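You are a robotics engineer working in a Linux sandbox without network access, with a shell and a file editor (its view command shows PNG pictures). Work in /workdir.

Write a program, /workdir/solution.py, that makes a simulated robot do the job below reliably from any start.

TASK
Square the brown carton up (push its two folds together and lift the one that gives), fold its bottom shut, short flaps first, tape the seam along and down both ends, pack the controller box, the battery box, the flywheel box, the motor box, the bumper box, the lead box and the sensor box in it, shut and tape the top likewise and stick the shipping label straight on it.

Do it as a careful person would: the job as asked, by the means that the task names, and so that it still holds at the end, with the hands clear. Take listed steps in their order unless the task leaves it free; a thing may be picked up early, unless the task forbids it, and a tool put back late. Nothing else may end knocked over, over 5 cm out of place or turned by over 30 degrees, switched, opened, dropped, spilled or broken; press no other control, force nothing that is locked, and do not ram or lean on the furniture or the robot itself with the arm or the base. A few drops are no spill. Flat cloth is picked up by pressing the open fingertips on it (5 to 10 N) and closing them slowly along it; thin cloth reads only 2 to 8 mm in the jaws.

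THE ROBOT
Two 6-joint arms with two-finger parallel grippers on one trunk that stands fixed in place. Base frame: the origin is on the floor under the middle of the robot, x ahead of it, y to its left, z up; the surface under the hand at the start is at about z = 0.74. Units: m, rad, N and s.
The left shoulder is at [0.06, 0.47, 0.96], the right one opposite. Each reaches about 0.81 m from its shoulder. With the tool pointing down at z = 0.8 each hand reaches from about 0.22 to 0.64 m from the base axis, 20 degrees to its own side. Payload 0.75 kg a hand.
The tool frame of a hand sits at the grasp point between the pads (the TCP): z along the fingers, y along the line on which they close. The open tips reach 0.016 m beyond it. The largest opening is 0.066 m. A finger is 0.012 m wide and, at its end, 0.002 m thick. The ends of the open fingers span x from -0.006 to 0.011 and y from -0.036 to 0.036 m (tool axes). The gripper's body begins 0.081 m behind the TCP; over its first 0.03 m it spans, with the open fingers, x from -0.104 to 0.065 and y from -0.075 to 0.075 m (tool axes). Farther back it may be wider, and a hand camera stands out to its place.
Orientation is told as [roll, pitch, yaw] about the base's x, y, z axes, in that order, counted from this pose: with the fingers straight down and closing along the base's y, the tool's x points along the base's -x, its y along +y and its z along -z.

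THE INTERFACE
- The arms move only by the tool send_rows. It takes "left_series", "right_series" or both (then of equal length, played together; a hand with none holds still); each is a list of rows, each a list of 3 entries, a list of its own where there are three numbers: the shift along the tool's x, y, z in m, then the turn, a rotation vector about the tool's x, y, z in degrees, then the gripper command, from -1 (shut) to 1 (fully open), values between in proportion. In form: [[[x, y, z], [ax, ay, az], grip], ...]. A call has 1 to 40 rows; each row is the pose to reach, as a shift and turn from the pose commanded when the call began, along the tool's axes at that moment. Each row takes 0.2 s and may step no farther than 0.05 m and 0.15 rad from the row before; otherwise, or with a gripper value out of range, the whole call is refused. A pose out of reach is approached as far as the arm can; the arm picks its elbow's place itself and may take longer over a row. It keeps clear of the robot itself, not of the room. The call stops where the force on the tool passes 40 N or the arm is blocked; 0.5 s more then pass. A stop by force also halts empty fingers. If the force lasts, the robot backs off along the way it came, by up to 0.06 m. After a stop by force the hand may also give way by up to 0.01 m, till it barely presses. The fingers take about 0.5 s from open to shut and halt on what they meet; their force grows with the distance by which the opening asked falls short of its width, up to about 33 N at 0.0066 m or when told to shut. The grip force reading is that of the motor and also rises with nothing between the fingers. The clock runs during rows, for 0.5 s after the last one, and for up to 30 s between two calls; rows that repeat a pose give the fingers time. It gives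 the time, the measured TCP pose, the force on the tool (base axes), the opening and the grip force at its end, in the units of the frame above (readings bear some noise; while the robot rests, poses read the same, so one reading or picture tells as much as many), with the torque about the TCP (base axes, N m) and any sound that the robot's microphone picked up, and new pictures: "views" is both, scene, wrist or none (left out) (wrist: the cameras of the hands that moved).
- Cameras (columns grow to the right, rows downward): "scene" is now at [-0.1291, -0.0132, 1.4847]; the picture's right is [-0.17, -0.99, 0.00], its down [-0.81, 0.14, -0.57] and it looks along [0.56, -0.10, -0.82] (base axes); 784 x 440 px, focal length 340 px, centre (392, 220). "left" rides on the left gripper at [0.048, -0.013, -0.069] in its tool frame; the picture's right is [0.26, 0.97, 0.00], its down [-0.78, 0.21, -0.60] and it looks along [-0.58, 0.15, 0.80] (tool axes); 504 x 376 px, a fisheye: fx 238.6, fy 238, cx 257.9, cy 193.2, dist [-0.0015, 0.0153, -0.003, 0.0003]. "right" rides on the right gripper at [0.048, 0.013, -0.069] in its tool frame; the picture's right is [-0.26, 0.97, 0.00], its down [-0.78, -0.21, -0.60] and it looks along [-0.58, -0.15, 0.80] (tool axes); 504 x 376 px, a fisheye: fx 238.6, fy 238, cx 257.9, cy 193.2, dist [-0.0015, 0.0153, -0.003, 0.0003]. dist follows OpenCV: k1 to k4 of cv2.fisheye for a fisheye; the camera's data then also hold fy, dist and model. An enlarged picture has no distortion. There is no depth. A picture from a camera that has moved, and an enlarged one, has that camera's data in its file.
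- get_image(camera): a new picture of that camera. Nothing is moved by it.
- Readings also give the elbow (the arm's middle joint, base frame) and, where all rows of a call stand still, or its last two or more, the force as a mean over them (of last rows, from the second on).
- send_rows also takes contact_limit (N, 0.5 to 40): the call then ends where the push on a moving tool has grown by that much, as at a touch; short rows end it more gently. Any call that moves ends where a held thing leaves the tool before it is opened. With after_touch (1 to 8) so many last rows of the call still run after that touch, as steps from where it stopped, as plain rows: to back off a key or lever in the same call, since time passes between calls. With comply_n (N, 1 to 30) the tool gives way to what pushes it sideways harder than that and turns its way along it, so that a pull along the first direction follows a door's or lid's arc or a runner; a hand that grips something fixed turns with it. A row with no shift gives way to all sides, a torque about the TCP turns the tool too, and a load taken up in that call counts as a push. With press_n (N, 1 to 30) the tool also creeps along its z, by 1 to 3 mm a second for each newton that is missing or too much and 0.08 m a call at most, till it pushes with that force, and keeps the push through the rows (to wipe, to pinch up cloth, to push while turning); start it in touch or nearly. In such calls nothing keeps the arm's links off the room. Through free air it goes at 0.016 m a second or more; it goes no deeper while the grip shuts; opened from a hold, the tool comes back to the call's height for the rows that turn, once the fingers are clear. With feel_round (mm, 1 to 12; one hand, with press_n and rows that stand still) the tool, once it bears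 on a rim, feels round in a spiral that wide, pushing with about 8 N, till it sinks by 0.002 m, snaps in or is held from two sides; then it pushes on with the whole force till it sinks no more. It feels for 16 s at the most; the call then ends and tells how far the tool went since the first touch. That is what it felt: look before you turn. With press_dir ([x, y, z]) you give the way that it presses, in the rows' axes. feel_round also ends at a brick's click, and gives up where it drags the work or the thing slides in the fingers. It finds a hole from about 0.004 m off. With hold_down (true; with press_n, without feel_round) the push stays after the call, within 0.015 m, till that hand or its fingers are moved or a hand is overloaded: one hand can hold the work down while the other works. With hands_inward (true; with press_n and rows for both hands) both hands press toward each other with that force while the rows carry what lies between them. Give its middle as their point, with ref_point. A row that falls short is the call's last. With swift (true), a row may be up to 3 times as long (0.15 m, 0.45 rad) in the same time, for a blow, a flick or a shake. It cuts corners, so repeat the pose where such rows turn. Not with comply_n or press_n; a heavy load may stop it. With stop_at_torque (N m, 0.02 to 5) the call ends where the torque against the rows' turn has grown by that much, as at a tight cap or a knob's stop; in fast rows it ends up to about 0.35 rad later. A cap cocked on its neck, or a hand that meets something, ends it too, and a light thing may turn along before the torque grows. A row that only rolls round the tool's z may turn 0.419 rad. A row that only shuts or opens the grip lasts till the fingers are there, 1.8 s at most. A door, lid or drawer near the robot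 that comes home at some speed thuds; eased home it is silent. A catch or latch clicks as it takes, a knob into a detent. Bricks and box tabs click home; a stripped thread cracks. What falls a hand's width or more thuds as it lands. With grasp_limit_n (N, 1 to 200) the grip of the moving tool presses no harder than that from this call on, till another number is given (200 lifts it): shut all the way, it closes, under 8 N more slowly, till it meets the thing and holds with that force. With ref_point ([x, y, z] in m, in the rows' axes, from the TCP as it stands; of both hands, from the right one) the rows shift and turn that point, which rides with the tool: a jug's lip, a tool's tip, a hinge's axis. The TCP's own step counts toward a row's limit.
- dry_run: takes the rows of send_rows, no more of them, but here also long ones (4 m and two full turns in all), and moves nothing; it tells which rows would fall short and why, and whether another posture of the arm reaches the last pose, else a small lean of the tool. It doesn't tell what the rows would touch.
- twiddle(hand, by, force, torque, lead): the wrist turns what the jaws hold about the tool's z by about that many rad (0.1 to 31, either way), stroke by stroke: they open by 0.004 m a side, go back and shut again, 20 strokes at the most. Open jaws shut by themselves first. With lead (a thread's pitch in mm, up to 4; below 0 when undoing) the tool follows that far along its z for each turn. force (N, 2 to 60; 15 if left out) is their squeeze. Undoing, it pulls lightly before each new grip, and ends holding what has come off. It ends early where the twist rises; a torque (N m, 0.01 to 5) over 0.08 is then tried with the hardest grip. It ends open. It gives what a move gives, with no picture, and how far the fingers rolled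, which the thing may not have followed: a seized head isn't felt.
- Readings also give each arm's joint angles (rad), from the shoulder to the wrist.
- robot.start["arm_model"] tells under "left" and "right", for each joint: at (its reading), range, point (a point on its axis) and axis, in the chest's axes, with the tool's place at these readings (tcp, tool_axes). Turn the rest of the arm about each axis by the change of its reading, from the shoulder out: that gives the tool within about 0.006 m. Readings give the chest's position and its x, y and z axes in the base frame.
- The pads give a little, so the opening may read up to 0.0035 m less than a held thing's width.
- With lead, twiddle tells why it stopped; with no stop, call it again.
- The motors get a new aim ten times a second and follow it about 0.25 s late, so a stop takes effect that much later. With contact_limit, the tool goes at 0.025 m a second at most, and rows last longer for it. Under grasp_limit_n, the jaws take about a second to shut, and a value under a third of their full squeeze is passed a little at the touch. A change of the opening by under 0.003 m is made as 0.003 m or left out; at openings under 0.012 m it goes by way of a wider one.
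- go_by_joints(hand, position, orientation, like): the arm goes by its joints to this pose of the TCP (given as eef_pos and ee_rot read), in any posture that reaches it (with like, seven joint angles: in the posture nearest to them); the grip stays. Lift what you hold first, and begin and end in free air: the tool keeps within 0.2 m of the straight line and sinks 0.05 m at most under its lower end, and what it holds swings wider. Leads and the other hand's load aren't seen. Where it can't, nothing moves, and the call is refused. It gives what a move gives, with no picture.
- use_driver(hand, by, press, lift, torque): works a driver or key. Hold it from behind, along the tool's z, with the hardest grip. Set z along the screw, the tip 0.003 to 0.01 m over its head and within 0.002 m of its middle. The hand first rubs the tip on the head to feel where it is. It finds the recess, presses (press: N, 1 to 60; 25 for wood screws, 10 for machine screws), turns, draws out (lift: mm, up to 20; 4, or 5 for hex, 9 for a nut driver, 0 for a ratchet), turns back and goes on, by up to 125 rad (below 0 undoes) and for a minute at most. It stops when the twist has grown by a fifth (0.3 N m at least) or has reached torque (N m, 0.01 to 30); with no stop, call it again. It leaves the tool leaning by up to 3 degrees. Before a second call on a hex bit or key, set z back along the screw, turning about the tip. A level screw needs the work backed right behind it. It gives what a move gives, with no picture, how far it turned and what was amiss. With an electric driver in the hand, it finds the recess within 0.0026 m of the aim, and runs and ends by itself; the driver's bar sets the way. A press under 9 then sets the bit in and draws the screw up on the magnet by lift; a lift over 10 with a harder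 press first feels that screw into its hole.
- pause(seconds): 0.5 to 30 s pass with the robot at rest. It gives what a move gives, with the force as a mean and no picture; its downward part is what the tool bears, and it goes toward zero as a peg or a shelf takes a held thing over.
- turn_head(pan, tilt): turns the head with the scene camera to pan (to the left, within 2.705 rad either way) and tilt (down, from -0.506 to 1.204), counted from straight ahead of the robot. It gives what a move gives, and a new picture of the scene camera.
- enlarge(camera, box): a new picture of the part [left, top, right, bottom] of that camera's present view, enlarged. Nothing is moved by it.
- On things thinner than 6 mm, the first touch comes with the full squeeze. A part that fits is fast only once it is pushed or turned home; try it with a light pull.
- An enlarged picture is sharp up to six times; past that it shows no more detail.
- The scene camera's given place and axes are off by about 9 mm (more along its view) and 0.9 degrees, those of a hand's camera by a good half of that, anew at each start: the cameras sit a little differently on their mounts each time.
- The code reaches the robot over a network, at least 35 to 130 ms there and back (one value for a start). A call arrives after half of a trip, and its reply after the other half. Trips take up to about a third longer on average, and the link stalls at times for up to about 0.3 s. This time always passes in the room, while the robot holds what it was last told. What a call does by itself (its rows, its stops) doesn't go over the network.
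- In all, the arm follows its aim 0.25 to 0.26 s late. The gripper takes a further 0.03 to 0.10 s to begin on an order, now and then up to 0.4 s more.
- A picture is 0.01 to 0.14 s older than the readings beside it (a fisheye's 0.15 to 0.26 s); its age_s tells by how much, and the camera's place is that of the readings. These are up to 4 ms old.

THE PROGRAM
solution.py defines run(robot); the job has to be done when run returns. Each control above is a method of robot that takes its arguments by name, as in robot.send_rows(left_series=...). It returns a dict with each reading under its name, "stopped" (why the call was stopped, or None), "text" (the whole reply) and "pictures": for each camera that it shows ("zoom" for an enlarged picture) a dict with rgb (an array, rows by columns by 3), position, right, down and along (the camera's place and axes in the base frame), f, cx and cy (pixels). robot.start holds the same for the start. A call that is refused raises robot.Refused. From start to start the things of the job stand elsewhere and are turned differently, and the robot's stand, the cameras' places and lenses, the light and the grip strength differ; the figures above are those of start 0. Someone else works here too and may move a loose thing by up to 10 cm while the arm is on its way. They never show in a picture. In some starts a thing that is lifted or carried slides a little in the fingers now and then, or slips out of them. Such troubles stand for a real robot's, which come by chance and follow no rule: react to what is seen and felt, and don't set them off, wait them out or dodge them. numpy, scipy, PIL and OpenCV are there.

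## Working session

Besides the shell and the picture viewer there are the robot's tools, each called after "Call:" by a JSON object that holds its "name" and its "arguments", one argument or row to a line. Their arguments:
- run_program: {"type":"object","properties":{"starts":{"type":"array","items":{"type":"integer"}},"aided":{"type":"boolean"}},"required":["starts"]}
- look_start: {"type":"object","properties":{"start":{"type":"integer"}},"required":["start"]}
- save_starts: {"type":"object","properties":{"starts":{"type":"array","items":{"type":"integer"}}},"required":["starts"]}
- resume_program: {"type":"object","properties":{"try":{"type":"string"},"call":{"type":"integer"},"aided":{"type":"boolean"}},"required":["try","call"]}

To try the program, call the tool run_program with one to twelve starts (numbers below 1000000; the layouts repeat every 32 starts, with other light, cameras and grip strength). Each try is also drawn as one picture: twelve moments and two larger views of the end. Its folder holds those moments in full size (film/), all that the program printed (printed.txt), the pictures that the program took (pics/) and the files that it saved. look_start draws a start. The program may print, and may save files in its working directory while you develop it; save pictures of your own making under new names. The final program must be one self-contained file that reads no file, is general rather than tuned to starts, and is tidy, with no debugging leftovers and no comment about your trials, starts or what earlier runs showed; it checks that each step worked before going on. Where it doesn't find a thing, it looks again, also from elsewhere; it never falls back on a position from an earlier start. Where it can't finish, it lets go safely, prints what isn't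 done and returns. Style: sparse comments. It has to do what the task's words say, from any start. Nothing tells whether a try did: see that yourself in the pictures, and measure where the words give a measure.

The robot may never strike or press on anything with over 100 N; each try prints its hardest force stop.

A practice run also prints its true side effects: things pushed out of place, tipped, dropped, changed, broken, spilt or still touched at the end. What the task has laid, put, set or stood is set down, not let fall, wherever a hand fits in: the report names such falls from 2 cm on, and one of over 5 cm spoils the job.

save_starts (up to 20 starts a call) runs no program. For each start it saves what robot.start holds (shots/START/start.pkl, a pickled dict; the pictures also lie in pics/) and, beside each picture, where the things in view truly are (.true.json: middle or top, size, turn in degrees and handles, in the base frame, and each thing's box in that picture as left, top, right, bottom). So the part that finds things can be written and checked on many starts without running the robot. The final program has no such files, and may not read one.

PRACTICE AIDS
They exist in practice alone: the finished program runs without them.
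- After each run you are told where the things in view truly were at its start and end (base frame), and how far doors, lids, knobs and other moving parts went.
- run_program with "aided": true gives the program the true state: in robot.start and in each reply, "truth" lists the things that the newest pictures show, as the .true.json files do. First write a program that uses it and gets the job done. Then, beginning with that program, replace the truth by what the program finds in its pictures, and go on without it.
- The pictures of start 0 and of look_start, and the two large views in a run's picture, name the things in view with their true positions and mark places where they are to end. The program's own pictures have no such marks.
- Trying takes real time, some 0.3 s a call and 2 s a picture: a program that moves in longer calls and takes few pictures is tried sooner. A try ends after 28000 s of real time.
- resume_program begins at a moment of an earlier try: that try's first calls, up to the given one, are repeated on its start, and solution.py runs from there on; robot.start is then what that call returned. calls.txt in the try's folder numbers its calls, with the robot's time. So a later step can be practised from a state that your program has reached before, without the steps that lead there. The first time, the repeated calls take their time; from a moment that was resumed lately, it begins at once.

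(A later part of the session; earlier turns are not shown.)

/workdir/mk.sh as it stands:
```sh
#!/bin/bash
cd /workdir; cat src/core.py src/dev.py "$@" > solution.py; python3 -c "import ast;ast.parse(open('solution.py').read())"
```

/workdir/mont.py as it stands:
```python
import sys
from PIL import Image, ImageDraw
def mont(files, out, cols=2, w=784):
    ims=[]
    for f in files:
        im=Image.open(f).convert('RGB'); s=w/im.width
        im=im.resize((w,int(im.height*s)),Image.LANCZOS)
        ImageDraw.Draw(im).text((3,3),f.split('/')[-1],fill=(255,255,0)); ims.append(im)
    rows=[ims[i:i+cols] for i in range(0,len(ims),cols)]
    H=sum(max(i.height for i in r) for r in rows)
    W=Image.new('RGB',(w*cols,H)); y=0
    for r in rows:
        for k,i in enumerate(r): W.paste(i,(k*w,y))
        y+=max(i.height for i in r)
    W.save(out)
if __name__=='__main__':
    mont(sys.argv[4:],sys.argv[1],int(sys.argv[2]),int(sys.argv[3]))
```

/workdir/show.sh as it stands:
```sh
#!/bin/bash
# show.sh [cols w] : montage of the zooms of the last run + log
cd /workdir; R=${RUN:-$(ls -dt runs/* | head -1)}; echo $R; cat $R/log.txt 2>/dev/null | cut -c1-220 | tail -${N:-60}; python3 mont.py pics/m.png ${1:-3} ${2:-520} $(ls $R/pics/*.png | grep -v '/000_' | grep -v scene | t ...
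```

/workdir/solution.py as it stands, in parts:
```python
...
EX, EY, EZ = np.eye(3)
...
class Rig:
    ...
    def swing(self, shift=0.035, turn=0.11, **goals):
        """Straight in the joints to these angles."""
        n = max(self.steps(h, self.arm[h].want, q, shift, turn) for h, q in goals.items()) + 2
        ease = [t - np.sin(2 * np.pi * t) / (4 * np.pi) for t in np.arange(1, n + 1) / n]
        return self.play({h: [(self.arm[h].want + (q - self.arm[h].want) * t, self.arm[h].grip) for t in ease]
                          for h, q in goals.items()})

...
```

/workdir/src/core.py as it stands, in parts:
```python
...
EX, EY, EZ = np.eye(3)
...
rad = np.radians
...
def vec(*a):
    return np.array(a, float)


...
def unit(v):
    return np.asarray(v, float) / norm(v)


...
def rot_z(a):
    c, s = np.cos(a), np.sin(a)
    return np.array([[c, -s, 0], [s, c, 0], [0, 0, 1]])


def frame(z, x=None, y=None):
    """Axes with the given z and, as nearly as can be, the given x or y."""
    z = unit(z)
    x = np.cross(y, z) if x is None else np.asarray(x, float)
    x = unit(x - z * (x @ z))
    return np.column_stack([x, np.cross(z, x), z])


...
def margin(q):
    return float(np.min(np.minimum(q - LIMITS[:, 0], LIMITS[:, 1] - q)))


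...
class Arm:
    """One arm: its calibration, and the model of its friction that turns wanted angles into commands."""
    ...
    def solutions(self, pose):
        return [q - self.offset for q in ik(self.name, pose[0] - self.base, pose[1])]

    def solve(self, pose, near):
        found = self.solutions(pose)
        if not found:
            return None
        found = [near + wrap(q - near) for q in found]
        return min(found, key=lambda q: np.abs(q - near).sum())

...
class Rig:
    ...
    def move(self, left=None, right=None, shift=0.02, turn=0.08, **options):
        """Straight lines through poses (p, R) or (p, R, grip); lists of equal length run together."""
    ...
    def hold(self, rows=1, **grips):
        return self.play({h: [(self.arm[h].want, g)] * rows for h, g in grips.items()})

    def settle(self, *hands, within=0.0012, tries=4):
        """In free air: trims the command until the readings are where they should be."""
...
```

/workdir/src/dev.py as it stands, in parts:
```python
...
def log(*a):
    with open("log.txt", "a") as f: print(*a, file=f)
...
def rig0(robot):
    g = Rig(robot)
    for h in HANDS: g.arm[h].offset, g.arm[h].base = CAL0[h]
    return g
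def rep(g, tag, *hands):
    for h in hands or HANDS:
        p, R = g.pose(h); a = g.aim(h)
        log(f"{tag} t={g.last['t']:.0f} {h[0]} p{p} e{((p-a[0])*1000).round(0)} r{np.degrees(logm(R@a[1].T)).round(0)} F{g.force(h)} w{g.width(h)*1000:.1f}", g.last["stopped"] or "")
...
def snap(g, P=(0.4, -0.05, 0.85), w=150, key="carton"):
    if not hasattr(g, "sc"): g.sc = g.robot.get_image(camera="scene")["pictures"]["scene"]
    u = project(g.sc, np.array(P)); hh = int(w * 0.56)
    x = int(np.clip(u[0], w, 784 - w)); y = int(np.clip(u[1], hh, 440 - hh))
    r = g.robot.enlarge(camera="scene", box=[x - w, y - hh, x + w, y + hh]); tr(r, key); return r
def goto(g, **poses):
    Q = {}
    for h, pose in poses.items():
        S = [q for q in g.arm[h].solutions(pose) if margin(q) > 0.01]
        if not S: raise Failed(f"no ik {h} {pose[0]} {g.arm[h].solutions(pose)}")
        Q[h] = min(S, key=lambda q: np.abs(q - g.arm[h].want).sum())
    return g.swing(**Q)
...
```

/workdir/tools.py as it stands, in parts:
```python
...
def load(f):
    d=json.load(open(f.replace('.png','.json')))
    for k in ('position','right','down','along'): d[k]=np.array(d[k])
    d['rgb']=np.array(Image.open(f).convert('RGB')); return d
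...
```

View /workdir/pics/m.png

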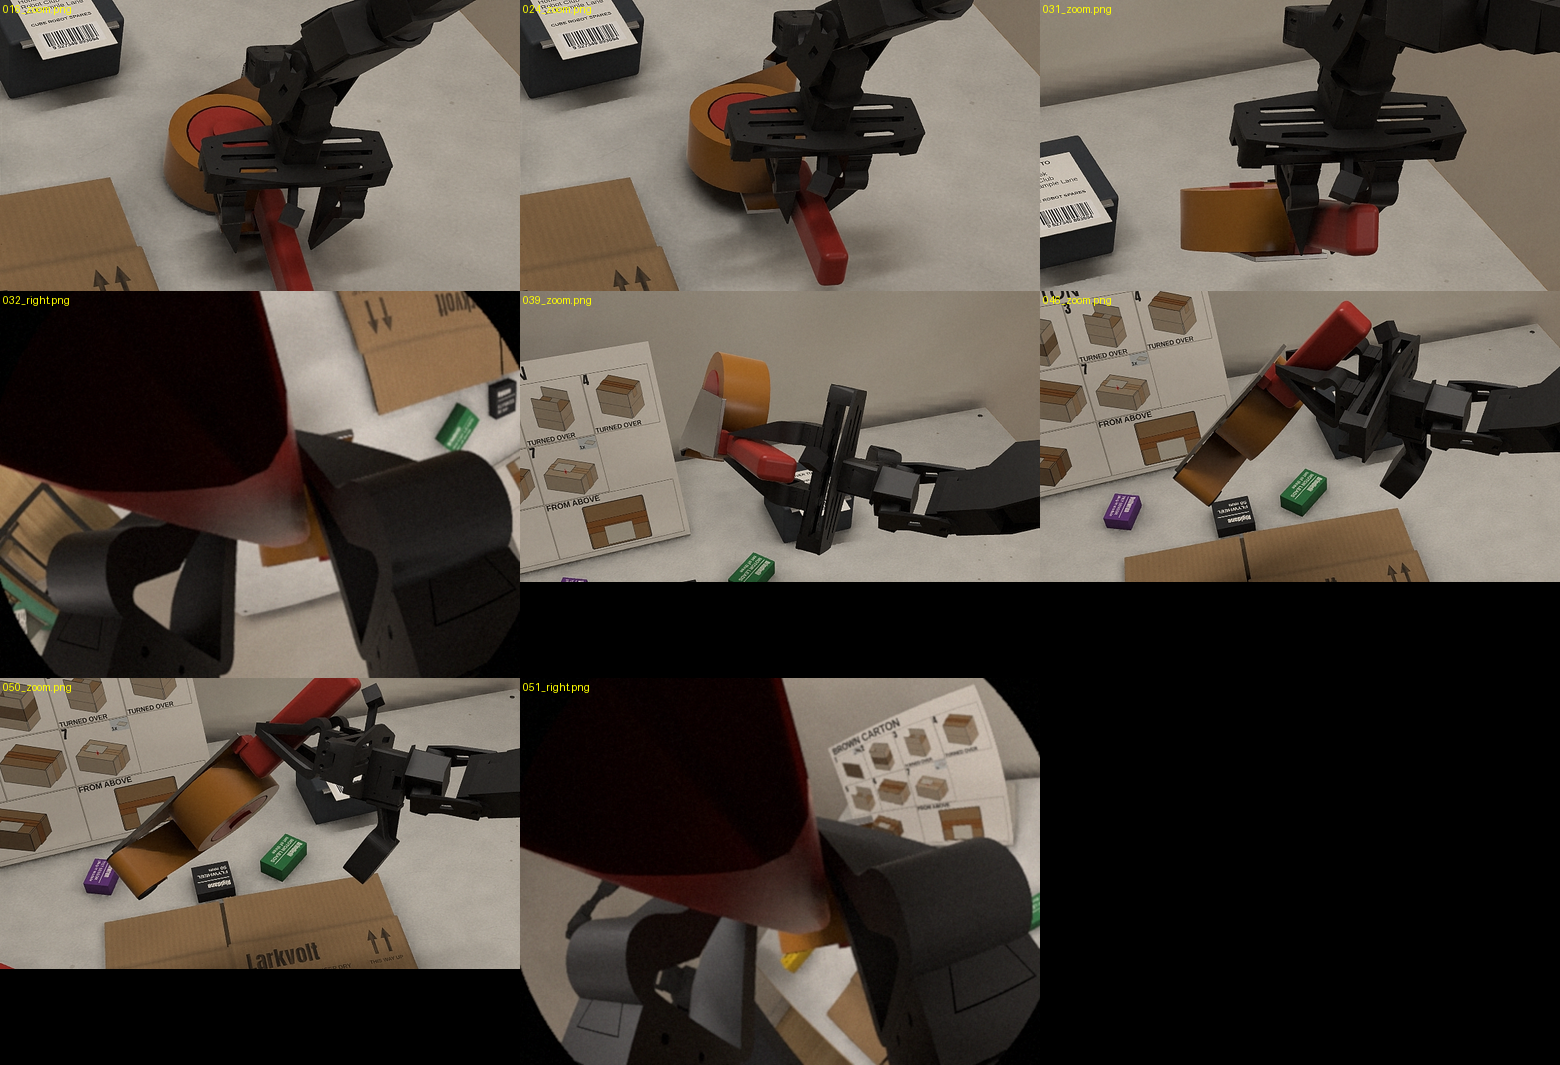

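```bash
cd /workdir
cat > exp/e9.py <<'E'
PHI = rad(36)
GT = frame(vec(np.sin(PHI), 0, -np.cos(PHI)), x=-EX)
GP = vec(0.04, 0, -0.012) - 0.010 * GT[:, 2]
ROLLER = vec(0.229, -0.037, 0)
def gunpose(roller, t, psi):
    ug = -(t * np.cos(psi) + EZ * np.sin(psi)); wg = np.cross(EZ, t)
    G = np.column_stack([ug, np.cross(wg, ug), wg])
    return roller + G @ (GP - ROLLER), G @ GT
def run(robot):
    g = rig0(robot)
    g.last = robot.turn_head(pan=-0.3, tilt=0.85)
    G = rot_z(rad(-13)); o = vec(0.367, -0.428, 0.769)
    R = G @ GT; p = o + G @ GP
    goto(g, right=(p + 0.12 * EZ, R), left=(vec(0.47, 0.0, 0.85), frame(vec(0, -0.5, -1), x=-EX)))
    g.hold(left=-1)
    g.move(right=(p + 0.04 * EZ, R)); g.settle("right")
    g.move(right=(p, R), shift=0.01); g.settle("right"); rep(g, "at", "right")
    snap(g, p + 0.03 * EX, 80, "gun")
    g.hold(3, right=-1); rep(g, "shut", "right")
    g.move(right=(p + 0.03 * EZ, R), shift=0.005); g.settle("right"); rep(g, "lift", "right"); snap(g, p + 0.03 * EX, 80, "gun")
    g.move(right=(p + 0.2 * EZ, R), shift=0.02); snap(g, p + 0.03 * EX + 0.2 * EZ, 80, "gun")
    t = unit(vec(-0.78, 0.63, 0)); A = vec(0.46, -0.27, 0.754 + 0.012)
    goto(g, right=gunpose(A + 0.1 * EZ, t, rad(60)))
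    g.move(left=(vec(0.47, 0.0, 0.755), frame(vec(0, -0.5, -1), x=-EX)), shift=0.01); rep(g, "press", "left")
    g.move(right=gunpose(A + 0.02 * EZ, t, rad(60)), shift=0.01); g.settle("right"); rep(g, "above", "right"); snap(g, A, 70, "gun")
    for z in (0.01, 0, -0.005, -0.01):
        g.move(right=gunpose(A + z * EZ, t, rad(60)), shift=0.004); rep(g, f"z{z}", "right")
    snap(g, A, 70, "gun")
    for d in (0.02, 0.05, 0.08, 0.11):
        g.move(right=gunpose(A + d * t - 0.01 * EZ, t, rad(60)), shift=0.006); rep(g, f"d{d}", "right"); log(g.last["text"][-200:] if "sound" in g.last["text"] else "")
    snap(g, A + 0.05 * t, 70, "")
    B = A + 0.11 * t
    for ps in (90, 120, 140, 155):
        g.move(right=[gunpose(B - 0.008 * EZ, t, rad(x)) for x in (ps - 15, ps)], shift=0.01); rep(g, f"psi{ps}", "right"); snap(g, B, 70, "tape"); log([k for k in g.last if "sound" in k], g.last["text"][:0])
    g.move(right=gunpose(B + 0.03 * t + 0.03 * EZ, t, rad(155)), shift=0.006); rep(g, "pull", "right"); snap(g, B, 70, "tape")
    g.move(right=gunpose(B + 0.03 * t + 0.1 * EZ, t, rad(120)), shift=0.01); rep(g, "pull", "right"); snap(g, B, 70, "tape"); log(g.last["text"])
E
./mk.sh exp/e9.py
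```

```text
(no output)
```

Call:
{"name": "run_program", "arguments": {
  "starts": [0],
  "aided": true
}}

```text
start 0: the program crashed; ended at 48 s after 40 calls; force stops 0; side effects: sp carton left top is still touched; sp gun is still touched; picture: runs/013_start0/film.png
truly, at the start (base frame, m): controller box middle [0.504, 0.351, 0.752], turned -90.0 degrees; brown carton inside top [0.357, -0.026, 0.828], turned -94.0 degrees; battery box middle [0.346, 0.275, 0.756], turned 169.0 degrees; flywheel box middle [0.573, -0.086, 0.75], turned 89.0 degrees; motor box middle [0.469, 0.225, 0.759], turned -131.0 degrees; bumper box middle [0.613, 0.326, 0.754], turned -10.0 degrees; lead box middle [0.589, -0.2, 0.753], turned 131.0 degrees; sensor box middle [0.63, 0.07, 0.751], turned 156.0 degrees; shipping label middle [0.682, -0.331, 0.815], turned -88.0 degrees; brown carton front bottom flap middle [0.308, -0.022, 0.742], turned to 0.0 degrees (shut 90.0, open 0.0); brown carton back bottom flap middle [0.295, -0.191, 0.752], turned to 0.0 degrees (shut 90.0, open 0.0); brown carton left bottom flap middle [0.315, 0.013, 0.749], turned to 0.0 degrees (shut 90.0, open 0.0); brown carton back wall middle [0.388, -0.199, 0.752], turned to 178.0 degrees (shut 90.0, open 0.0); brown carton left wall middle [0.404, 0.006, 0.749], turned to 2.0 degrees (shut 90.0, open 0.0); brown carton left top flap middle [0.494, -0.001, 0.749], turned to 0.0 degrees (shut 90.0, open 0.0); brown carton front top flap middle [0.495, -0.037, 0.742], turned to 0.0 degrees (shut 90.0, open 0.0)
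truly, at the end (base frame, m): controller box middle [0.504, 0.351, 0.752], turned -90.0 degrees; brown carton inside top [0.358, -0.028, 0.831], turned -95.0 degrees; battery box middle [0.346, 0.275, 0.756], turned 169.0 degrees; flywheel box middle [0.573, -0.086, 0.75], turned 89.0 degrees; motor box middle [0.469, 0.225, 0.759], turned -131.0 degrees; bumper box middle [0.613, 0.326, 0.754], turned -10.0 degrees; lead box middle [0.589, -0.2, 0.753], turned 131.0 degrees; sensor box middle [0.63, 0.07, 0.751], turned 156.0 degrees; shipping label middle [0.682, -0.331, 0.815], turned -88.0 degrees; brown carton left top flap middle [0.495, -0.002, 0.752], turned to 0.3 degrees (shut 90.0, open 0.0); brown carton front top flap middle [0.496, -0.037, 0.744], turned to 0.0 degrees (shut 90.0, open 0.0); brown carton left wall middle [0.405, 0.006, 0.752], turned to 2.0 degrees (shut 90.0, open 0.0); red tape gun middle [0.365, -0.197, 0.908], turned -38.0 degrees; brown carton left bottom flap middle [0.315, 0.013, 0.752], turned to 0.0 degrees (shut 90.0, open 0.0); brown carton front bottom flap middle [0.309, -0.021, 0.744], turned to -0.0 degrees (shut 90.0, open 0.0); brown carton back top flap middle [0.482, -0.206, 0.75], turned to 0.3 degrees (shut 90.0, open 0.0)
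truly, parts that move: brown carton front bottom flap turns from 90 (shut) to 0 (open) degrees: 0 at the start, 0 to 0 on the way, -0 at the end; brown carton back bottom flap turns from 90 (shut) to 0 (open) degrees: 0 at the start, 0 to 0 on the way, 0 at the end; brown carton left bottom flap turns from 90 (shut) to 0 (open) degrees: 0 at the start, 0 to 0 on the way, 0 at the end; brown carton back wall turns from 90 (shut) to 0 (open) degrees: 178 at the start, 178 to 178 on the way, 178 at the end; brown carton left wall turns from 90 (shut) to 0 (open) degrees: 2 at the start, 2 to 2 on the way, 2 at the end; brown carton left top flap turns from 90 (shut) to 0 (open) degrees: 0 at the start, 0 to 0.3 on the way, 0.3 at the end; brown carton front top flap turns from 90 (shut) to 0 (open) degrees: 0 at the start, 0 to 0 on the way, 0 at the end; brown carton back top flap turns from 90 (shut) to 0 (open) degrees: 0 at the start, 0 to 0.4 on the way, 0.3 at the end
Traceback (most recent call last):
  File "solution.py", line 345, in run
    g.move(right=[gunpose(B - 0.008 * EZ, t, rad(x)) for x in (ps - 15, ps)], shift=0.01); rep(g, f"psi{ps}", "right"); snap(g, B, 70, "tape"); log([k for k in g.last if "sound" in k], g.last["text"][:0])
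    ~~~~~~^^^^^^^^^^^^^^^^^^^^^^^^^^^^^^^^^^^^^^^^^^^^^^^^^^^^^^^^^^^^^^^^^^^^^^^^^^^^^^^
  File "solution.py", line 239, in move
    raise Failed(f"the {h} hand cannot reach {np.round(to[0], 3)}")
<run_path>.Failed: the right hand cannot reach [ 0.406 -0.221  0.953]
```

```bash
cd /workdir && ./show.sh 3 520; grep -i "sound\|hear" runs/013_start0/*.txt | head
```

```text
runs/013_start0
at t=16 r p[ 0.398 -0.437  0.762] e[-3. -2. -3.] r[-0.  1.  0.] F[-1.1  0.  -0.5] w66.0 
   T red tape gun:[0.462, -0.432, 0.769] y-13.0 t0
shut t=18 r p[ 0.399 -0.437  0.763] e[-1. -1. -2.] r[-0.  1. -0.] F[-1.2 -0.4 -0.2] w21.6 
lift t=23 r p[ 0.402 -0.435  0.797] e[2. 1. 2.] r[ 0. -1.  0.] F[ 1.7  1.  -3.6] w21.6 
   T red tape gun:[0.465, -0.432, 0.803] y-13.0 t1
   T red tape gun:[0.46, -0.435, 0.962] y-13.0 t2
press t=33 l p[ 0.476 -0.003  0.768] e[ 6. -3. 13.] r[-1. -1.  0.] F[-0.9  2.1  1.4] w0.0 
above t=37 r p[ 0.411 -0.226  0.973] e[-1. -0. -1.] r[-0. -0.  0.] F[-2.1 -1.5 -3.2] w21.6 
   T red tape gun:[0.443, -0.263, 0.925] y-38.0 t91
z0.01 t=38 r p[ 0.411 -0.226  0.963] e[-0.  0. -0.] r[-0. -0.  0.] F[ 1.2 -0.1 -1.8] w21.6 
z0 t=39 r p[ 0.412 -0.225  0.957] e[0. 1. 4.] r[-1. -1.  1.] F[-1.1 -0.8  2. ] w21.6 
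z-0.005 t=40 r p[ 0.414 -0.225  0.956] e[2. 1. 7.] r[-1. -2.  1.] F[0.7 0.  4.2] w21.6 
z-0.01 t=41 r p[ 0.414 -0.224  0.953] e[ 2.  2. 10.] r[-1. -3.  1.] F[0.7 0.1 6.3] w21.6 
   T red tape gun:[0.447, -0.261, 0.908] y-38.0 t91
d0.02 t=43 r p[ 0.4   -0.215  0.951] e[ 4. -2.  8.] r[-2. -3.  1.] F[2.9 1.4 2.7] w21.6 

d0.05 t=44 r p[ 0.377 -0.197  0.952] e[ 5. -2.  9.] r[-2. -3.  1.] F[3.2 1.  1.9] w21.6 

d0.08 t=46 r p[ 0.353 -0.179  0.951] e[ 4. -3.  8.] r[-2. -3.  1.] F[ 0.9 -1.5  3.6] w21.8 

d0.11 t=48 r p[ 0.331 -0.159  0.952] e[ 5. -2.  8.] r[-2. -3.  0.] F[-0.1 -3.5  4.1] w21.8 

   T back t=0; battery box:[0.346, 0.275, 0.756] y169.0 t0; bumper box:[0.613, 0.326, 0.754] y-10.0 t0; controller box:[0.504, 0.351, 0.752] y-90.0 t0; flywheel box:[0.573, -0.086, 0.75] y89.0 t0; front b=-0; front t=0; 
runs/013_start0/printed.txt:    g.move(right=[gunpose(B - 0.008 * EZ, t, rad(x)) for x in (ps - 15, ps)], shift=0.01); rep(g, f"psi{ps}", "right"); snap(g, B, 70, "tape"); log([k for k in g.last if "sound" in k], g.last["text"][:0])
```

View /workdir/pics/m.png

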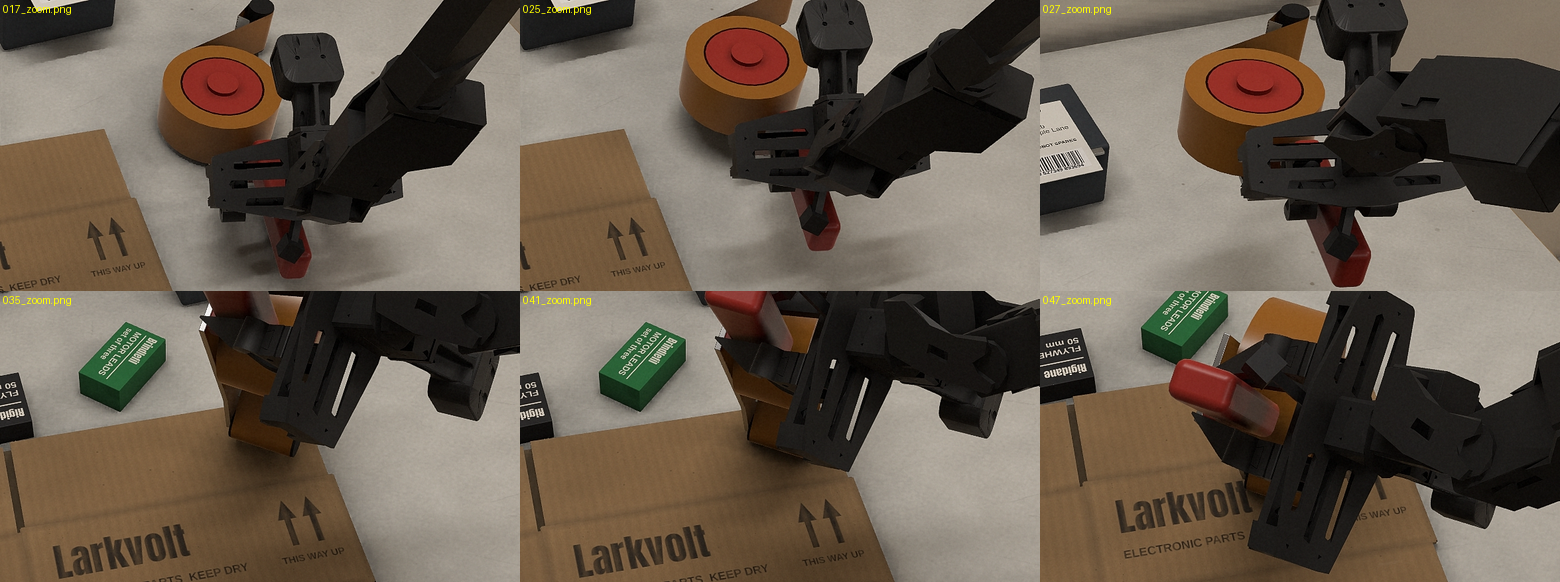

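```bash
cd /workdir && cat > an4.py <<'E'
exec(open('src/core.py').read())
np.set_printoptions(precision=2, suppress=True, linewidth=170)
exec(open('exp/e9.py').read().split('def run')[0])
def track(h, poses):
    best=(-9,None)
    A=Arm(h,np.zeros(6))
    for q in A.solutions(poses[0]):
        Q=[q]
        for p in poses[1:]:
            q=A.solve(p,Q[-1])
            if q is None: return -9,None
            Q.append(q)
        Q=np.array(Q)
        m=min(margin(q) for q in Q); m=min(m,np.abs(Q[:,4]).min()*1.0+0.1, Q[:,2].min()-0.45)
        if m>best[0]: best=(m,Q)
    return best
def stroke(c,t,top,ps0=100,ps1=30,ps2=65):
    P=[]
    e=0.134
    for z in np.linspace(-0.05,0.012,4): P.append(gunpose(c-e*t+(top+z)*EZ,t,rad(ps0)))
    for s in np.linspace(-e,e,14): P.append(gunpose(c+s*t+(top+0.012)*EZ,t,rad(np.interp(s,[-e,e],[ps0,ps1]))))
    for z in np.linspace(0,-0.05,4): P.append(gunpose(c+e*t+(top+z)*EZ,t,rad(ps1)))
    for a in np.linspace(ps1,ps2,5): P.append(gunpose(c+e*t+(top-0.05)*EZ,t,rad(a)))
    return P
if __name__=="__main__":
  for top in (0.845,0.93):
    print('top',top)
    for x in (0.32,0.38,0.44):
      for y in (0.0,-0.08,-0.16,-0.24):
        print(x,y,' '.join(f"{a}:{track('right',stroke(vec(x,y,0),vec(np.cos(rad(a)),np.sin(rad(a)),0),top))[0]:5.2f}" for a in range(90,271,15)))
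E
python3 an4.py
```

```text
top 0.845
0.32 0.0 90:-9.00 105:-9.00 120:-9.00 135:-9.00 150:-1.16 165:-1.23 180:-9.00 195:-9.00 210:-9.00 225:-9.00 240:-9.00 255:-9.00 270:-9.00
0.32 -0.08 90:-9.00 105:-9.00 120:-9.00 135:-1.29 150:-1.33 165:-1.39 180:-1.58 195:-9.00 210:-9.00 225:-9.00 240:-9.00 255:-9.00 270:-9.00
0.32 -0.16 90:-9.00 105:-9.00 120:-1.34 135:-1.39 150:-1.44 165:-1.49 180: 0.20 195: 0.08 210:-9.00 225:-9.00 240:-9.00 255:-9.00 270:-9.00
0.32 -0.24 90:-9.00 105:-1.30 120:-1.31 135:-1.39 150:-1.48 165:-1.56 180:-1.53 195:-2.60 210:-0.14 225:-9.00 240:-9.00 255:-9.00 270:-9.00
0.38 0.0 90:-9.00 105:-9.00 120:-9.00 135:-9.00 150:-1.08 165:-1.25 180:-9.00 195:-9.00 210:-9.00 225:-9.00 240:-9.00 255:-9.00 270:-9.00
0.38 -0.08 90:-9.00 105:-9.00 120:-9.00 135:-1.23 150:-1.27 165:-1.42 180:-9.00 195:-9.00 210:-9.00 225:-9.00 240:-9.00 255:-9.00 270:-9.00
0.38 -0.16 90:-9.00 105:-9.00 120:-1.33 135:-1.37 150:-1.40 165:-1.54 180: 0.04 195:-9.00 210:-9.00 225:-9.00 240:-9.00 255:-9.00 270:-9.00
0.38 -0.24 90:-9.00 105:-1.33 120:-1.38 135:-1.45 150:-1.49 165: 0.26 180: 0.10 195:-9.00 210:-9.00 225:-9.00 240:-9.00 255:-9.00 270:-9.00
0.44 0.0 90:-9.00 105:-9.00 120:-9.00 135:-9.00 150:-1.00 165:-9.00 180:-9.00 195:-9.00 210:-9.00 225:-9.00 240:-9.00 255:-9.00 270:-9.00
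0.44 -0.08 90:-9.00 105:-9.00 120:-9.00 135:-1.14 150:-1.22 165:-9.00 180:-9.00 195:-9.00 210:-9.00 225:-9.00 240:-9.00 255:-9.00 270:-9.00
0.44 -0.16 90:-9.00 105:-9.00 120:-1.25 135:-1.29 150:-1.39 165: 0.06 180:-9.00 195:-9.00 210:-9.00 225:-9.00 240:-9.00 255:-9.00 270:-9.00
0.44 -0.24 90:-9.00 105:-1.33 120:-1.37 135:-1.39 150:-1.51 165: 0.18 180:-9.00 195:-9.00 210:-9.00 225:-9.00 240:-9.00 255:-9.00 270:-9.00
top 0.93
0.32 0.0 90:-9.00 105:-9.00 120:-9.00 135:-9.00 150:-0.86 165:-0.92 180:-9.00 195:-9.00 210:-9.00 225:-9.00 240:-9.00 255:-9.00 270:-9.00
0.32 -0.08 90:-9.00 105:-9.00 120:-9.00 135:-1.03 150:-0.99 165:-1.07 180:-9.00 195:-9.00 210:-9.00 225:-9.00 240:-9.00 255:-9.00 270:-9.00
0.32 -0.16 90:-9.00 105:-9.00 120:-1.17 135:-1.14 150:-1.09 165:-1.16 180:-1.18 195:-9.00 210:-9.00 225:-9.00 240:-9.00 255:-9.00 270:-9.00
0.32 -0.24 90:-9.00 105:-1.27 120:-1.24 135:-1.17 150:-1.17 165:-1.22 180:-1.17 195:-2.14 210:-9.00 225:-9.00 240:-9.00 255:-9.00 270:-9.00
0.38 0.0 90:-9.00 105:-9.00 120:-9.00 135:-9.00 150:-0.77 165:-9.00 180:-9.00 195:-9.00 210:-9.00 225:-9.00 240:-9.00 255:-9.00 270:-9.00
0.38 -0.08 90:-9.00 105:-9.00 120:-9.00 135:-0.95 150:-0.94 165:-1.09 180:-9.00 195:-9.00 210:-9.00 225:-9.00 240:-9.00 255:-9.00 270:-9.00
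0.38 -0.16 90:-9.00 105:-9.00 120:-1.08 135:-1.04 150:-1.06 165:-1.17 180:-9.00 195:-9.00 210:-9.00 225:-9.00 240:-9.00 255:-9.00 270:-9.00
0.38 -0.24 90:-9.00 105:-1.18 120:-1.15 135:-1.10 150:-1.16 165:-1.19 180:-9.00 195:-9.00 210:-9.00 225:-9.00 240:-9.00 255:-9.00 270:-9.00
0.44 0.0 90:-9.00 105:-9.00 120:-9.00 135:-9.00 150:-9.00 165:-9.00 180:-9.00 195:-9.00 210:-9.00 225:-9.00 240:-9.00 255:-9.00 270:-9.00
0.44 -0.08 90:-9.00 105:-9.00 120:-9.00 135:-0.84 150:-0.92 165:-9.00 180:-9.00 195:-9.00 210:-9.00 225:-9.00 240:-9.00 255:-9.00 270:-9.00
0.44 -0.16 90:-9.00 105:-9.00 120:-0.99 135:-0.95 150:-1.07 165:-9.00 180:-9.00 195:-9.00 210:-9.00 225:-9.00 240:-9.00 255:-9.00 270:-9.00
0.44 -0.24 90:-9.00 105:-1.09 120:-1.05 135:-1.05 150:-1.16 165:-9.00 180:-9.00 195:-9.00 210:-9.00 225:-9.00 240:-9.00 255:-9.00 270:-9.00
```

```bash
cd /workdir && cat >> src/dev.py <<'E'
def plan(g, h, poses):
    best = (-9, None); A = g.arm[h]
    for q in A.solutions(poses[0]):
        Q = [q]
        for p in poses[1:]:
            q = A.solve(p, Q[-1])
            if q is None: return -9, None
            Q.append(q)
        m = min(margin(q) for q in Q)
        if m > best[0]: best = (m, Q)
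    return best
PHI = rad(36)
GT = frame(vec(np.sin(PHI), 0, -np.cos(PHI)), x=-EX)
GP = vec(0.04, 0, -0.012) - 0.010 * GT[:, 2]
ROLLER = vec(0.229, -0.037, 0)
def gunpose(roller, t, psi):
    ug = -(t * np.cos(psi) + EZ * np.sin(psi)); wg = np.cross(EZ, t)
    G = np.column_stack([ug, np.cross(wg, ug), wg])
    return roller + G @ (GP - ROLLER), G @ GT
def heard(g):
    s = g.last["text"]
    for line in s.split("\n"):
        if any(k in line.lower() for k in ("sound", "heard", "micro")): log("   HEARD", line[:200])
def cam(g, h, box=None):
    return g.robot.enlarge(camera=h, box=box) if box else g.robot.get_image(camera=h)
E
cat > exp/e9.py <<'E'
def run(robot):
    g = rig0(robot)
    g.last = robot.turn_head(pan=-0.3, tilt=0.85)
    G = rot_z(rad(-13)); o = vec(0.367, -0.428, 0.769)
    R = G @ GT; p = o + G @ GP
    L = frame(vec(0, -0.45, -1), x=EY)
    goto(g, right=(p + 0.12 * EZ, R), left=(vec(0.41, -0.03, 0.85), L))
    g.hold(left=1)
    g.move(right=(p + 0.04 * EZ, R)); g.settle("right")
    g.move(right=(p, R), shift=0.01); g.settle("right")
    g.hold(3, right=-1)
    g.move(right=(p + 0.2 * EZ, R), shift=0.02)
    t = vec(-1, 0, 0); A = vec(0.44, -0.2, 0.754 + 0.012); B = A + 0.11 * t
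    path = [gunpose(A + 0.1 * EZ, t, rad(60)), gunpose(A, t, rad(60)), gunpose(B, t, rad(60))] + [gunpose(B, t, rad(x)) for x in range(60, 156, 10)]
    m, Q = plan(g, "right", path); log(m, np.array(Q))
    g.swing(right=Q[0])
    g.move(left=(vec(0.41, -0.03, 0.75), L), shift=0.01); rep(g, "press", "left")
    g.move(right=gunpose(A + 0.02 * EZ, t, rad(60)), shift=0.01); g.settle("right"); rep(g, "above", "right"); cam(g, "left")
    for z in (0.01, 0, -0.005, -0.01):
        g.move(right=gunpose(A + z * EZ, t, rad(60)), shift=0.004); rep(g, f"z{z}", "right"); heard(g)
    cam(g, "left")
    for d in (0.02, 0.05, 0.08, 0.11):
        g.move(right=gunpose(A + d * t - 0.01 * EZ, t, rad(60)), shift=0.006); rep(g, f"d{d}", "right"); heard(g)
    cam(g, "left"); snap(g, A + 0.05 * t, 70, "tape")
    for ps in (90, 120, 135, 150):
        g.move(right=[gunpose(B - 0.008 * EZ, t, rad(x)) for x in (ps - 15, ps)], shift=0.01); rep(g, f"psi{ps}", "right"); cam(g, "left"); heard(g)
    snap(g, B, 70, "tape")
    g.move(right=gunpose(B + 0.03 * t + 0.03 * EZ, t, rad(150)), shift=0.006); rep(g, "pull", "right"); heard(g); cam(g, "left")
    g.move(right=gunpose(B + 0.03 * t + 0.1 * EZ, t, rad(120)), shift=0.01); rep(g, "pull", "right"); heard(g); cam(g, "left"); snap(g, B, 70, "tape")
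E
./mk.sh exp/e9.py; python3 - <<'E'
exec(open('/workdir/solution.py').read())
class G: arm={'right':Arm('right',np.zeros(6))}
for y in (-0.15,-0.2,-0.25):
  for a in (150,165,180,195):
    t=vec(np.cos(rad(a)),np.sin(rad(a)),0); A=vec(0.44,y,0.766); B=A+.11*t
    path = [gunpose(A + 0.1 * EZ, t, rad(60)), gunpose(A, t, rad(60)), gunpose(B, t, rad(60))] + [gunpose(B, t, rad(x)) for x in range(60, 156, 10)]
    m,Q=plan(G,'right',path); print(y,a,round(m,2), Q and Q[0], Q and Q[-1])
E
```

```text
-0.15 150 0.25 [ 0.903 -0.088  2.032  2.335 -0.244  0.276] [0.203 0.85  1.559 1.486 1.241 1.906]
-0.15 165 -0.61 [ 0.739 -0.139  2.087  0.857  0.253  1.567] [0.233 1.008 1.204 1.291 1.446 2.071]
-0.15 180 -0.02 [ 0.565 -0.119  2.065  1.169  0.608  1.055] [0.283 1.24  0.709 1.188 1.707 2.258]
-0.15 195 -9 None None
-0.2 150 0.03 [ 0.79  -0.209  2.159 -0.467  0.175  3.029] [0.096 0.833 1.597 1.415 1.309 1.874]
-0.2 165 -0.25 [ 0.599 -0.24   2.189  1.047  0.359  1.314] [0.139 0.98  1.265 1.239 1.507 2.017]
-0.2 180 0.05 [ 0.414 -0.195  2.145  1.185  0.737  0.963] [0.198 1.175 0.846 1.138 1.75  2.16 ]
-0.2 195 -9 None None
-0.25 150 0.37 [ 0.644 -0.32   2.261  0.28   0.17   2.218] [-0.013  0.829  1.607  1.337  1.378  1.854]
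-0.25 165 0.25 [ 0.427 -0.324  2.265  1.13   0.505  1.153] [0.042 0.967 1.293 1.179 1.572 1.976]
-0.25 180 0.08 [ 0.239 -0.248  2.196  1.178  0.888  0.88 ] [0.111 1.139 0.921 1.084 1.802 2.089]
-0.25 195 -9 None None
```

```bash
cd /workdir && sed -i 's/t = vec(-1, 0, 0); A = vec(0.44, -0.2, 0.754 + 0.012)/t = vec(-0.966, 0.259, 0); A = vec(0.44, -0.25, 0.754 + 0.012)/; s/vec(0.41, -0.03/vec(0.45, -0.06/g' exp/e9.py && ./mk.sh exp/e9.py
```

```text
(no output)
```

Call:
{"name": "run_program", "arguments": {
  "starts": [0],
  "aided": true
}}

```text
start 0: the program crashed; ended at 22 s after 13 calls; force stops 0; side effects: sp gun is still touched; picture: runs/014_start0/film.png
truly, at the start (base frame, m): controller box middle [0.504, 0.351, 0.752], turned -90.0 degrees; brown carton inside top [0.357, -0.026, 0.828], turned -94.0 degrees; battery box middle [0.346, 0.275, 0.756], turned 169.0 degrees; flywheel box middle [0.573, -0.086, 0.75], turned 89.0 degrees; motor box middle [0.469, 0.225, 0.759], turned -131.0 degrees; bumper box middle [0.613, 0.326, 0.754], turned -10.0 degrees; lead box middle [0.589, -0.2, 0.753], turned 131.0 degrees; sensor box middle [0.63, 0.07, 0.751], turned 156.0 degrees; shipping label middle [0.682, -0.331, 0.815], turned -88.0 degrees; brown carton front bottom flap middle [0.308, -0.022, 0.742], turned to 0.0 degrees (shut 90.0, open 0.0); brown carton back bottom flap middle [0.295, -0.191, 0.752], turned to 0.0 degrees (shut 90.0, open 0.0); brown carton left bottom flap middle [0.315, 0.013, 0.749], turned to 0.0 degrees (shut 90.0, open 0.0); brown carton back wall middle [0.388, -0.199, 0.752], turned to 178.0 degrees (shut 90.0, open 0.0); brown carton left wall middle [0.404, 0.006, 0.749], turned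 to 2.0 degrees (shut 90.0, open 0.0); brown carton left top flap middle [0.494, -0.001, 0.749], turned to 0.0 degrees (shut 90.0, open 0.0); brown carton front top flap middle [0.495, -0.037, 0.742], turned to 0.0 degrees (shut 90.0, open 0.0)
truly, at the end (base frame, m): controller box middle [0.504, 0.351, 0.752], turned -90.0 degrees; brown carton inside top [0.357, -0.026, 0.828], turned -94.0 degrees; battery box middle [0.346, 0.275, 0.756], turned 169.0 degrees; flywheel box middle [0.573, -0.086, 0.75], turned 89.0 degrees; motor box middle [0.469, 0.225, 0.759], turned -131.0 degrees; bumper box middle [0.613, 0.326, 0.754], turned -10.0 degrees; lead box middle [0.589, -0.2, 0.753], turned 131.0 degrees; sensor box middle [0.63, 0.07, 0.751], turned 156.0 degrees; shipping label middle [0.682, -0.331, 0.815], turned -88.0 degrees; red tape gun middle [0.418, -0.247, 0.999], turned -13.0 degrees; brown carton front top flap middle [0.495, -0.037, 0.742], turned to 0.0 degrees (shut 90.0, open 0.0); brown carton left top flap middle [0.494, -0.001, 0.749], turned to 0.0 degrees (shut 90.0, open 0.0); brown carton left wall middle [0.404, 0.006, 0.749], turned to 2.0 degrees (shut 90.0, open 0.0); brown carton back top flap middle [0.482, -0.206, 0.752], turned to 0.0 degrees (shut 90.0, open 0.0); brown carton back wall middle [0.388, -0.199, 0.752], turned to 178.0 degrees (shut 90.0, open 0.0); brown carton front bottom flap middle [0.308, -0.022, 0.742], turned to 0.0 degrees (shut 90.0, open 0.0)
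truly, parts that move: brown carton front bottom flap turns from 90 (shut) to 0 (open) degrees: 0 at the start, 0 to 0 on the way, 0 at the end; brown carton back bottom flap turns from 90 (shut) to 0 (open) degrees: 0 at the start, 0 to 0 on the way, 0 at the end; brown carton left bottom flap turns from 90 (shut) to 0 (open) degrees: 0 at the start, 0 to 0 on the way, 0 at the end; brown carton back wall turns from 90 (shut) to 0 (open) degrees: 178 at the start, 178 to 178 on the way, 178 at the end; brown carton left wall turns from 90 (shut) to 0 (open) degrees: 2 at the start, 2 to 2 on the way, 2 at the end; brown carton left top flap turns from 90 (shut) to 0 (open) degrees: 0 at the start, 0 to 0 on the way, 0 at the end; brown carton front top flap turns from 90 (shut) to 0 (open) degrees: 0 at the start, 0 to 0 on the way, 0 at the end; brown carton back top flap turns from 90 (shut) to 0 (open) degrees: 0 at the start, 0 to 0 on the way, 0 at the end
Traceback (most recent call last):
  File "solution.py", line 353, in run
    g.move(left=(vec(0.45, -0.06, 0.75), L), shift=0.01); rep(g, "press", "left")
    ~~~~~~^^^^^^^^^^^^^^^^^^^^^^^^^^^^^^^^^^^^^^^^^^^^^^
  File "solution.py", line 239, in move
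    raise Failed(f"the {h} hand cannot reach {np.round(to[0], 3)}")
<run_path>.Failed: the left hand cannot reach [ 0.45 -0.06  0.75]
```

```bash
cd /workdir && N=24 ./show.sh 4 400
```

```text
runs/014_start0
0.2482136829196827 [[ 0.422 -0.318  2.265  1.154  0.51   1.187]
 [ 0.422 -0.101  2.454  1.943  0.495  0.305]
 [ 0.844 -0.335  2.679  2.779  0.268 -0.266]
 [ 0.844 -0.335  2.679  2.779  0.268 -0.266]
 [ 0.608 -0.288  2.562  1.766  0.388  0.738]
 [ 0.432 -0.18   2.426  1.448  0.602  1.075]
 [ 0.307 -0.041  2.279  1.313  0.792  1.253]
 [ 0.217  0.115  2.123  1.238  0.957  1.391]
 [ 0.154  0.28   1.963  1.192  1.103  1.517]
 [ 0.108  0.45   1.798  1.167  1.236  1.639]
 [ 0.074  0.623  1.631  1.16   1.36   1.762]
 [ 0.051  0.797  1.461  1.168  1.475  1.888]
 [ 0.035  0.973  1.288  1.192  1.582  2.019]]Traceback (most recent call last):
    fh = fp.fileno()
         ^^^^^^^^^
AttributeError: '_idat' object has no attribute 'fileno'

During handling of the above exception, another exception occurred:

Traceback (most recent call last):
  File "/workdir/mont.py", line 17, in <module>
    mont(sys.argv[4:],sys.argv[1],int(sys.argv[2]),int(sys.argv[3]))
    ~~~~^^^^^^^^^^^^^^^^^^^^^^^^^^^^^^^^^^^^^^^^^^^^^^^^^^^^^^^^^^^^
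  File "/workdir/mont.py", line 15, in mont
    W.save(out)
    ~~~~~~^^^^^
ValueError: cannot write empty image
```

View /workdir/pics/m.png

```bash
cd /workdir && cat > fake.py <<'E'
# offline check of solution.py: perfect tracking, no physics
import pickle, sys, copy, os, traceback, json, glob
import numpy as np
os.makedirs('/tmp/fake',exist_ok=True); os.chdir('/tmp/fake')
if os.path.exists('log.txt'): os.remove('log.txt')
S={}; exec(open('/workdir/solution.py').read(),S)
class R:
    class Refused(Exception): pass
    def __init__(s,n):
        s.start=pickle.load(open(f'/workdir/shots/{n}/start.pkl','rb'))
        d=json.load(open(f'/workdir/shots/{n}/pics/000_scene.true.json')); s.start['truth']=d if isinstance(d,list) else d['things']
        s.now=copy.copy(s.start); s.now['stopped']=None; s.now['text']=''; s.n=0
    def send_rows(s,**k):
        s.now=copy.copy(s.now); s.n+=1
        for h in ('left','right'):
            if h+'_series' not in k: continue
            J=np.array(s.now[h+'_joint angles'],float); q=J[[0,1,3,4,5,6]]; p0,R0=S['fk'](h,q)[:2]; A=S['Arm'](h,q)
            for sh,tu,g in k[h+'_series']:
                q2=A.solve((p0+R0@np.array(sh),R0@S['expm'](np.radians(tu))),q)
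                if q2 is None or S['margin'](q2)<-1e-3: print('FAKE: out of reach',h,s.n)
                else: q=q2
            J[[0,1,3,4,5,6]]=q; s.now[h+'_joint angles']=J.tolist(); s.now[h+'_grip_width']=0.033*(g+1); n=len(k[h+'_series'])
        s.now['t']+=0.2*n+0.6
        return s.now
    def __getattr__(s,name):
        def f(**k):
            r=copy.copy(s.now); r['pictures']=dict(s.start['pictures']); r['pictures']['zoom']=r['pictures']['scene']; return r
        return f
r=R(int(sys.argv[1]) if len(sys.argv)>1 else 0)
try: S['run'](r); print('fake ok',r.n,'calls',round(r.now['t']),'s')
except Exception: print('\n'.join(traceback.format_exc().split('\n')[-9:]))
E
sed -i 's/L = frame(vec(0, -0.45, -1), x=EY)/L = frame(vec(0.1, -0.45, -1), x=vec(0.1, 1, 0))/; s/goto(g, right=(p + 0.12 \* EZ, R), left=(vec(0.45, -0.06, 0.85), L))/goto(g, right=(p + 0.12 * EZ, R)); g.swing(left=plan(g, "left", [(vec(0.45, -0.06, z), L) for z in (0.85, 0.8, 0.75)])[1][0])/' exp/e9.py; echo 'python3 fake.py' >> mk.sh; ./mk.sh exp/e9.py; python3 - <<'E'
exec(open('/workdir/solution.py').read())
class G: arm={'left':Arm('left',np.zeros(6))}
for xx in (-0.3,0,0.3,0.6):
    L = frame(vec(0.1, -0.45, -1), x=vec(xx, 1, 0))
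    print(plan(G, "left", [(vec(0.45, -0.06, z), L) for z in (0.85, 0.8, 0.75)]))
E
```

```text
fake ok 33 calls 61 s
(0.0710819189997054, [array([ 0.878,  1.003,  0.7  ,  0.221,  1.06 , -0.465]), array([ 0.878,  1.063,  0.751,  0.237,  0.952, -0.495]), array([ 0.878,  1.151,  0.747,  0.252,  0.871, -0.52 ])])
(0.0710819189997054, [array([ 0.878,  1.003,  0.7  ,  0.221,  1.06 , -0.785]), array([ 0.878,  1.063,  0.751,  0.237,  0.952, -0.815]), array([ 0.878,  1.151,  0.747,  0.252,  0.871, -0.84 ])])
(0.0710819189997054, [array([ 0.878,  1.003,  0.7  ,  0.221,  1.06 , -1.097]), array([ 0.878,  1.063,  0.751,  0.237,  0.952, -1.127]), array([ 0.878,  1.151,  0.747,  0.252,  0.871, -1.152])])
(0.0710819189997054, [array([ 0.878,  1.003,  0.7  ,  0.221,  1.06 , -1.352]), array([ 0.878,  1.063,  0.751,  0.237,  0.952, -1.382]), array([ 0.878,  1.151,  0.747,  0.252,  0.871, -1.408])])
```

Call:
{"name": "run_program", "arguments": {
  "starts": [0],
  "aided": true
}}

```text
start 0: the program ran to its end; ended at 65 s after 50 calls; force stops 0; side effects: sp carton left is still touched; sp gun is still touched; picture: runs/015_start0/film.png
truly, at the start (base frame, m): controller box middle [0.504, 0.351, 0.752], turned -90.0 degrees; brown carton inside top [0.357, -0.026, 0.828], turned -94.0 degrees; battery box middle [0.346, 0.275, 0.756], turned 169.0 degrees; flywheel box middle [0.573, -0.086, 0.75], turned 89.0 degrees; motor box middle [0.469, 0.225, 0.759], turned -131.0 degrees; bumper box middle [0.613, 0.326, 0.754], turned -10.0 degrees; lead box middle [0.589, -0.2, 0.753], turned 131.0 degrees; sensor box middle [0.63, 0.07, 0.751], turned 156.0 degrees; shipping label middle [0.682, -0.331, 0.815], turned -88.0 degrees; brown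 carton front bottom flap middle [0.308, -0.022, 0.742], turned to 0.0 degrees (shut 90.0, open 0.0); brown carton back bottom flap middle [0.295, -0.191, 0.752], turned to 0.0 degrees (shut 90.0, open 0.0); brown carton left bottom flap middle [0.315, 0.013, 0.749], turned to 0.0 degrees (shut 90.0, open 0.0); brown carton back wall middle [0.388, -0.199, 0.752], turned to 178.0 degrees (shut 90.0, open 0.0); brown carton left wall middle [0.404, 0.006, 0.749], turned to 2.0 degrees (shut 90.0, open 0.0); brown carton left top flap middle [0.494, -0.001, 0.749], turned to 0.0 degrees (shut 90.0, open 0.0); brown carton front top flap middle [0.495, -0.037, 0.742], turned to 0.0 degrees (shut 90.0, open 0.0)
truly, at the end (base frame, m): brown carton middle [0.411, -0.036, 0.742], turned -97.0 degrees; controller box middle [0.504, 0.351, 0.752], turned -90.0 degrees; brown carton inside top [0.367, -0.031, 0.828], turned -97.0 degrees; battery box middle [0.346, 0.275, 0.756], turned 169.0 degrees; flywheel box middle [0.574, -0.086, 0.75], turned 88.0 degrees; motor box middle [0.469, 0.225, 0.759], turned -131.0 degrees; bumper box middle [0.613, 0.326, 0.754], turned -10.0 degrees; lead box middle [0.589, -0.2, 0.753], turned 131.0 degrees; sensor box middle [0.63, 0.07, 0.751], turned 156.0 degrees; shipping label middle [0.682, -0.331, 0.815], turned -88.0 degrees; brown carton front top flap middle [0.505, -0.047, 0.742], turned to 0.1 degrees (shut 90.0, open 0.0); brown carton left top flap middle [0.505, -0.012, 0.749], turned to 0.0 degrees (shut 90.0, open 0.0); red tape gun middle [0.417, -0.251, 0.952], turned 171.0 degrees; brown carton left wall middle [0.416, -0.002, 0.749], turned to 2.0 degrees (shut 90.0, open 0.0); brown carton back top flap middle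 [0.485, -0.216, 0.751], turned to 0.3 degrees (shut 90.0, open 0.0); brown carton front bottom flap middle [0.318, -0.026, 0.742], turned to 0.1 degrees (shut 90.0, open 0.0)
truly, parts that move: brown carton front bottom flap turns from 90 (shut) to 0 (open) degrees: 0 at the start, 0 to 0.1 on the way, 0.1 at the end; brown carton back bottom flap turns from 90 (shut) to 0 (open) degrees: 0 at the start, 0 to 0 on the way, 0 at the end; brown carton left bottom flap turns from 90 (shut) to 0 (open) degrees: 0 at the start, 0 to 0 on the way, 0 at the end; brown carton back wall turns from 90 (shut) to 0 (open) degrees: 178 at the start, 178 to 178 on the way, 178 at the end; brown carton left wall turns from 90 (shut) to 0 (open) degrees: 2 at the start, 2 to 2 on the way, 2 at the end; brown carton left top flap turns from 90 (shut) to 0 (open) degrees: 0 at the start, 0 to 0 on the way, 0 at the end; brown carton front top flap turns from 90 (shut) to 0 (open) degrees: 0 at the start, 0 to 0.1 on the way, 0.1 at the end; brown carton back top flap turns from 90 (shut) to 0 (open) degrees: 0 at the start, 0 to 0.4 on the way, 0.3 at the end
```

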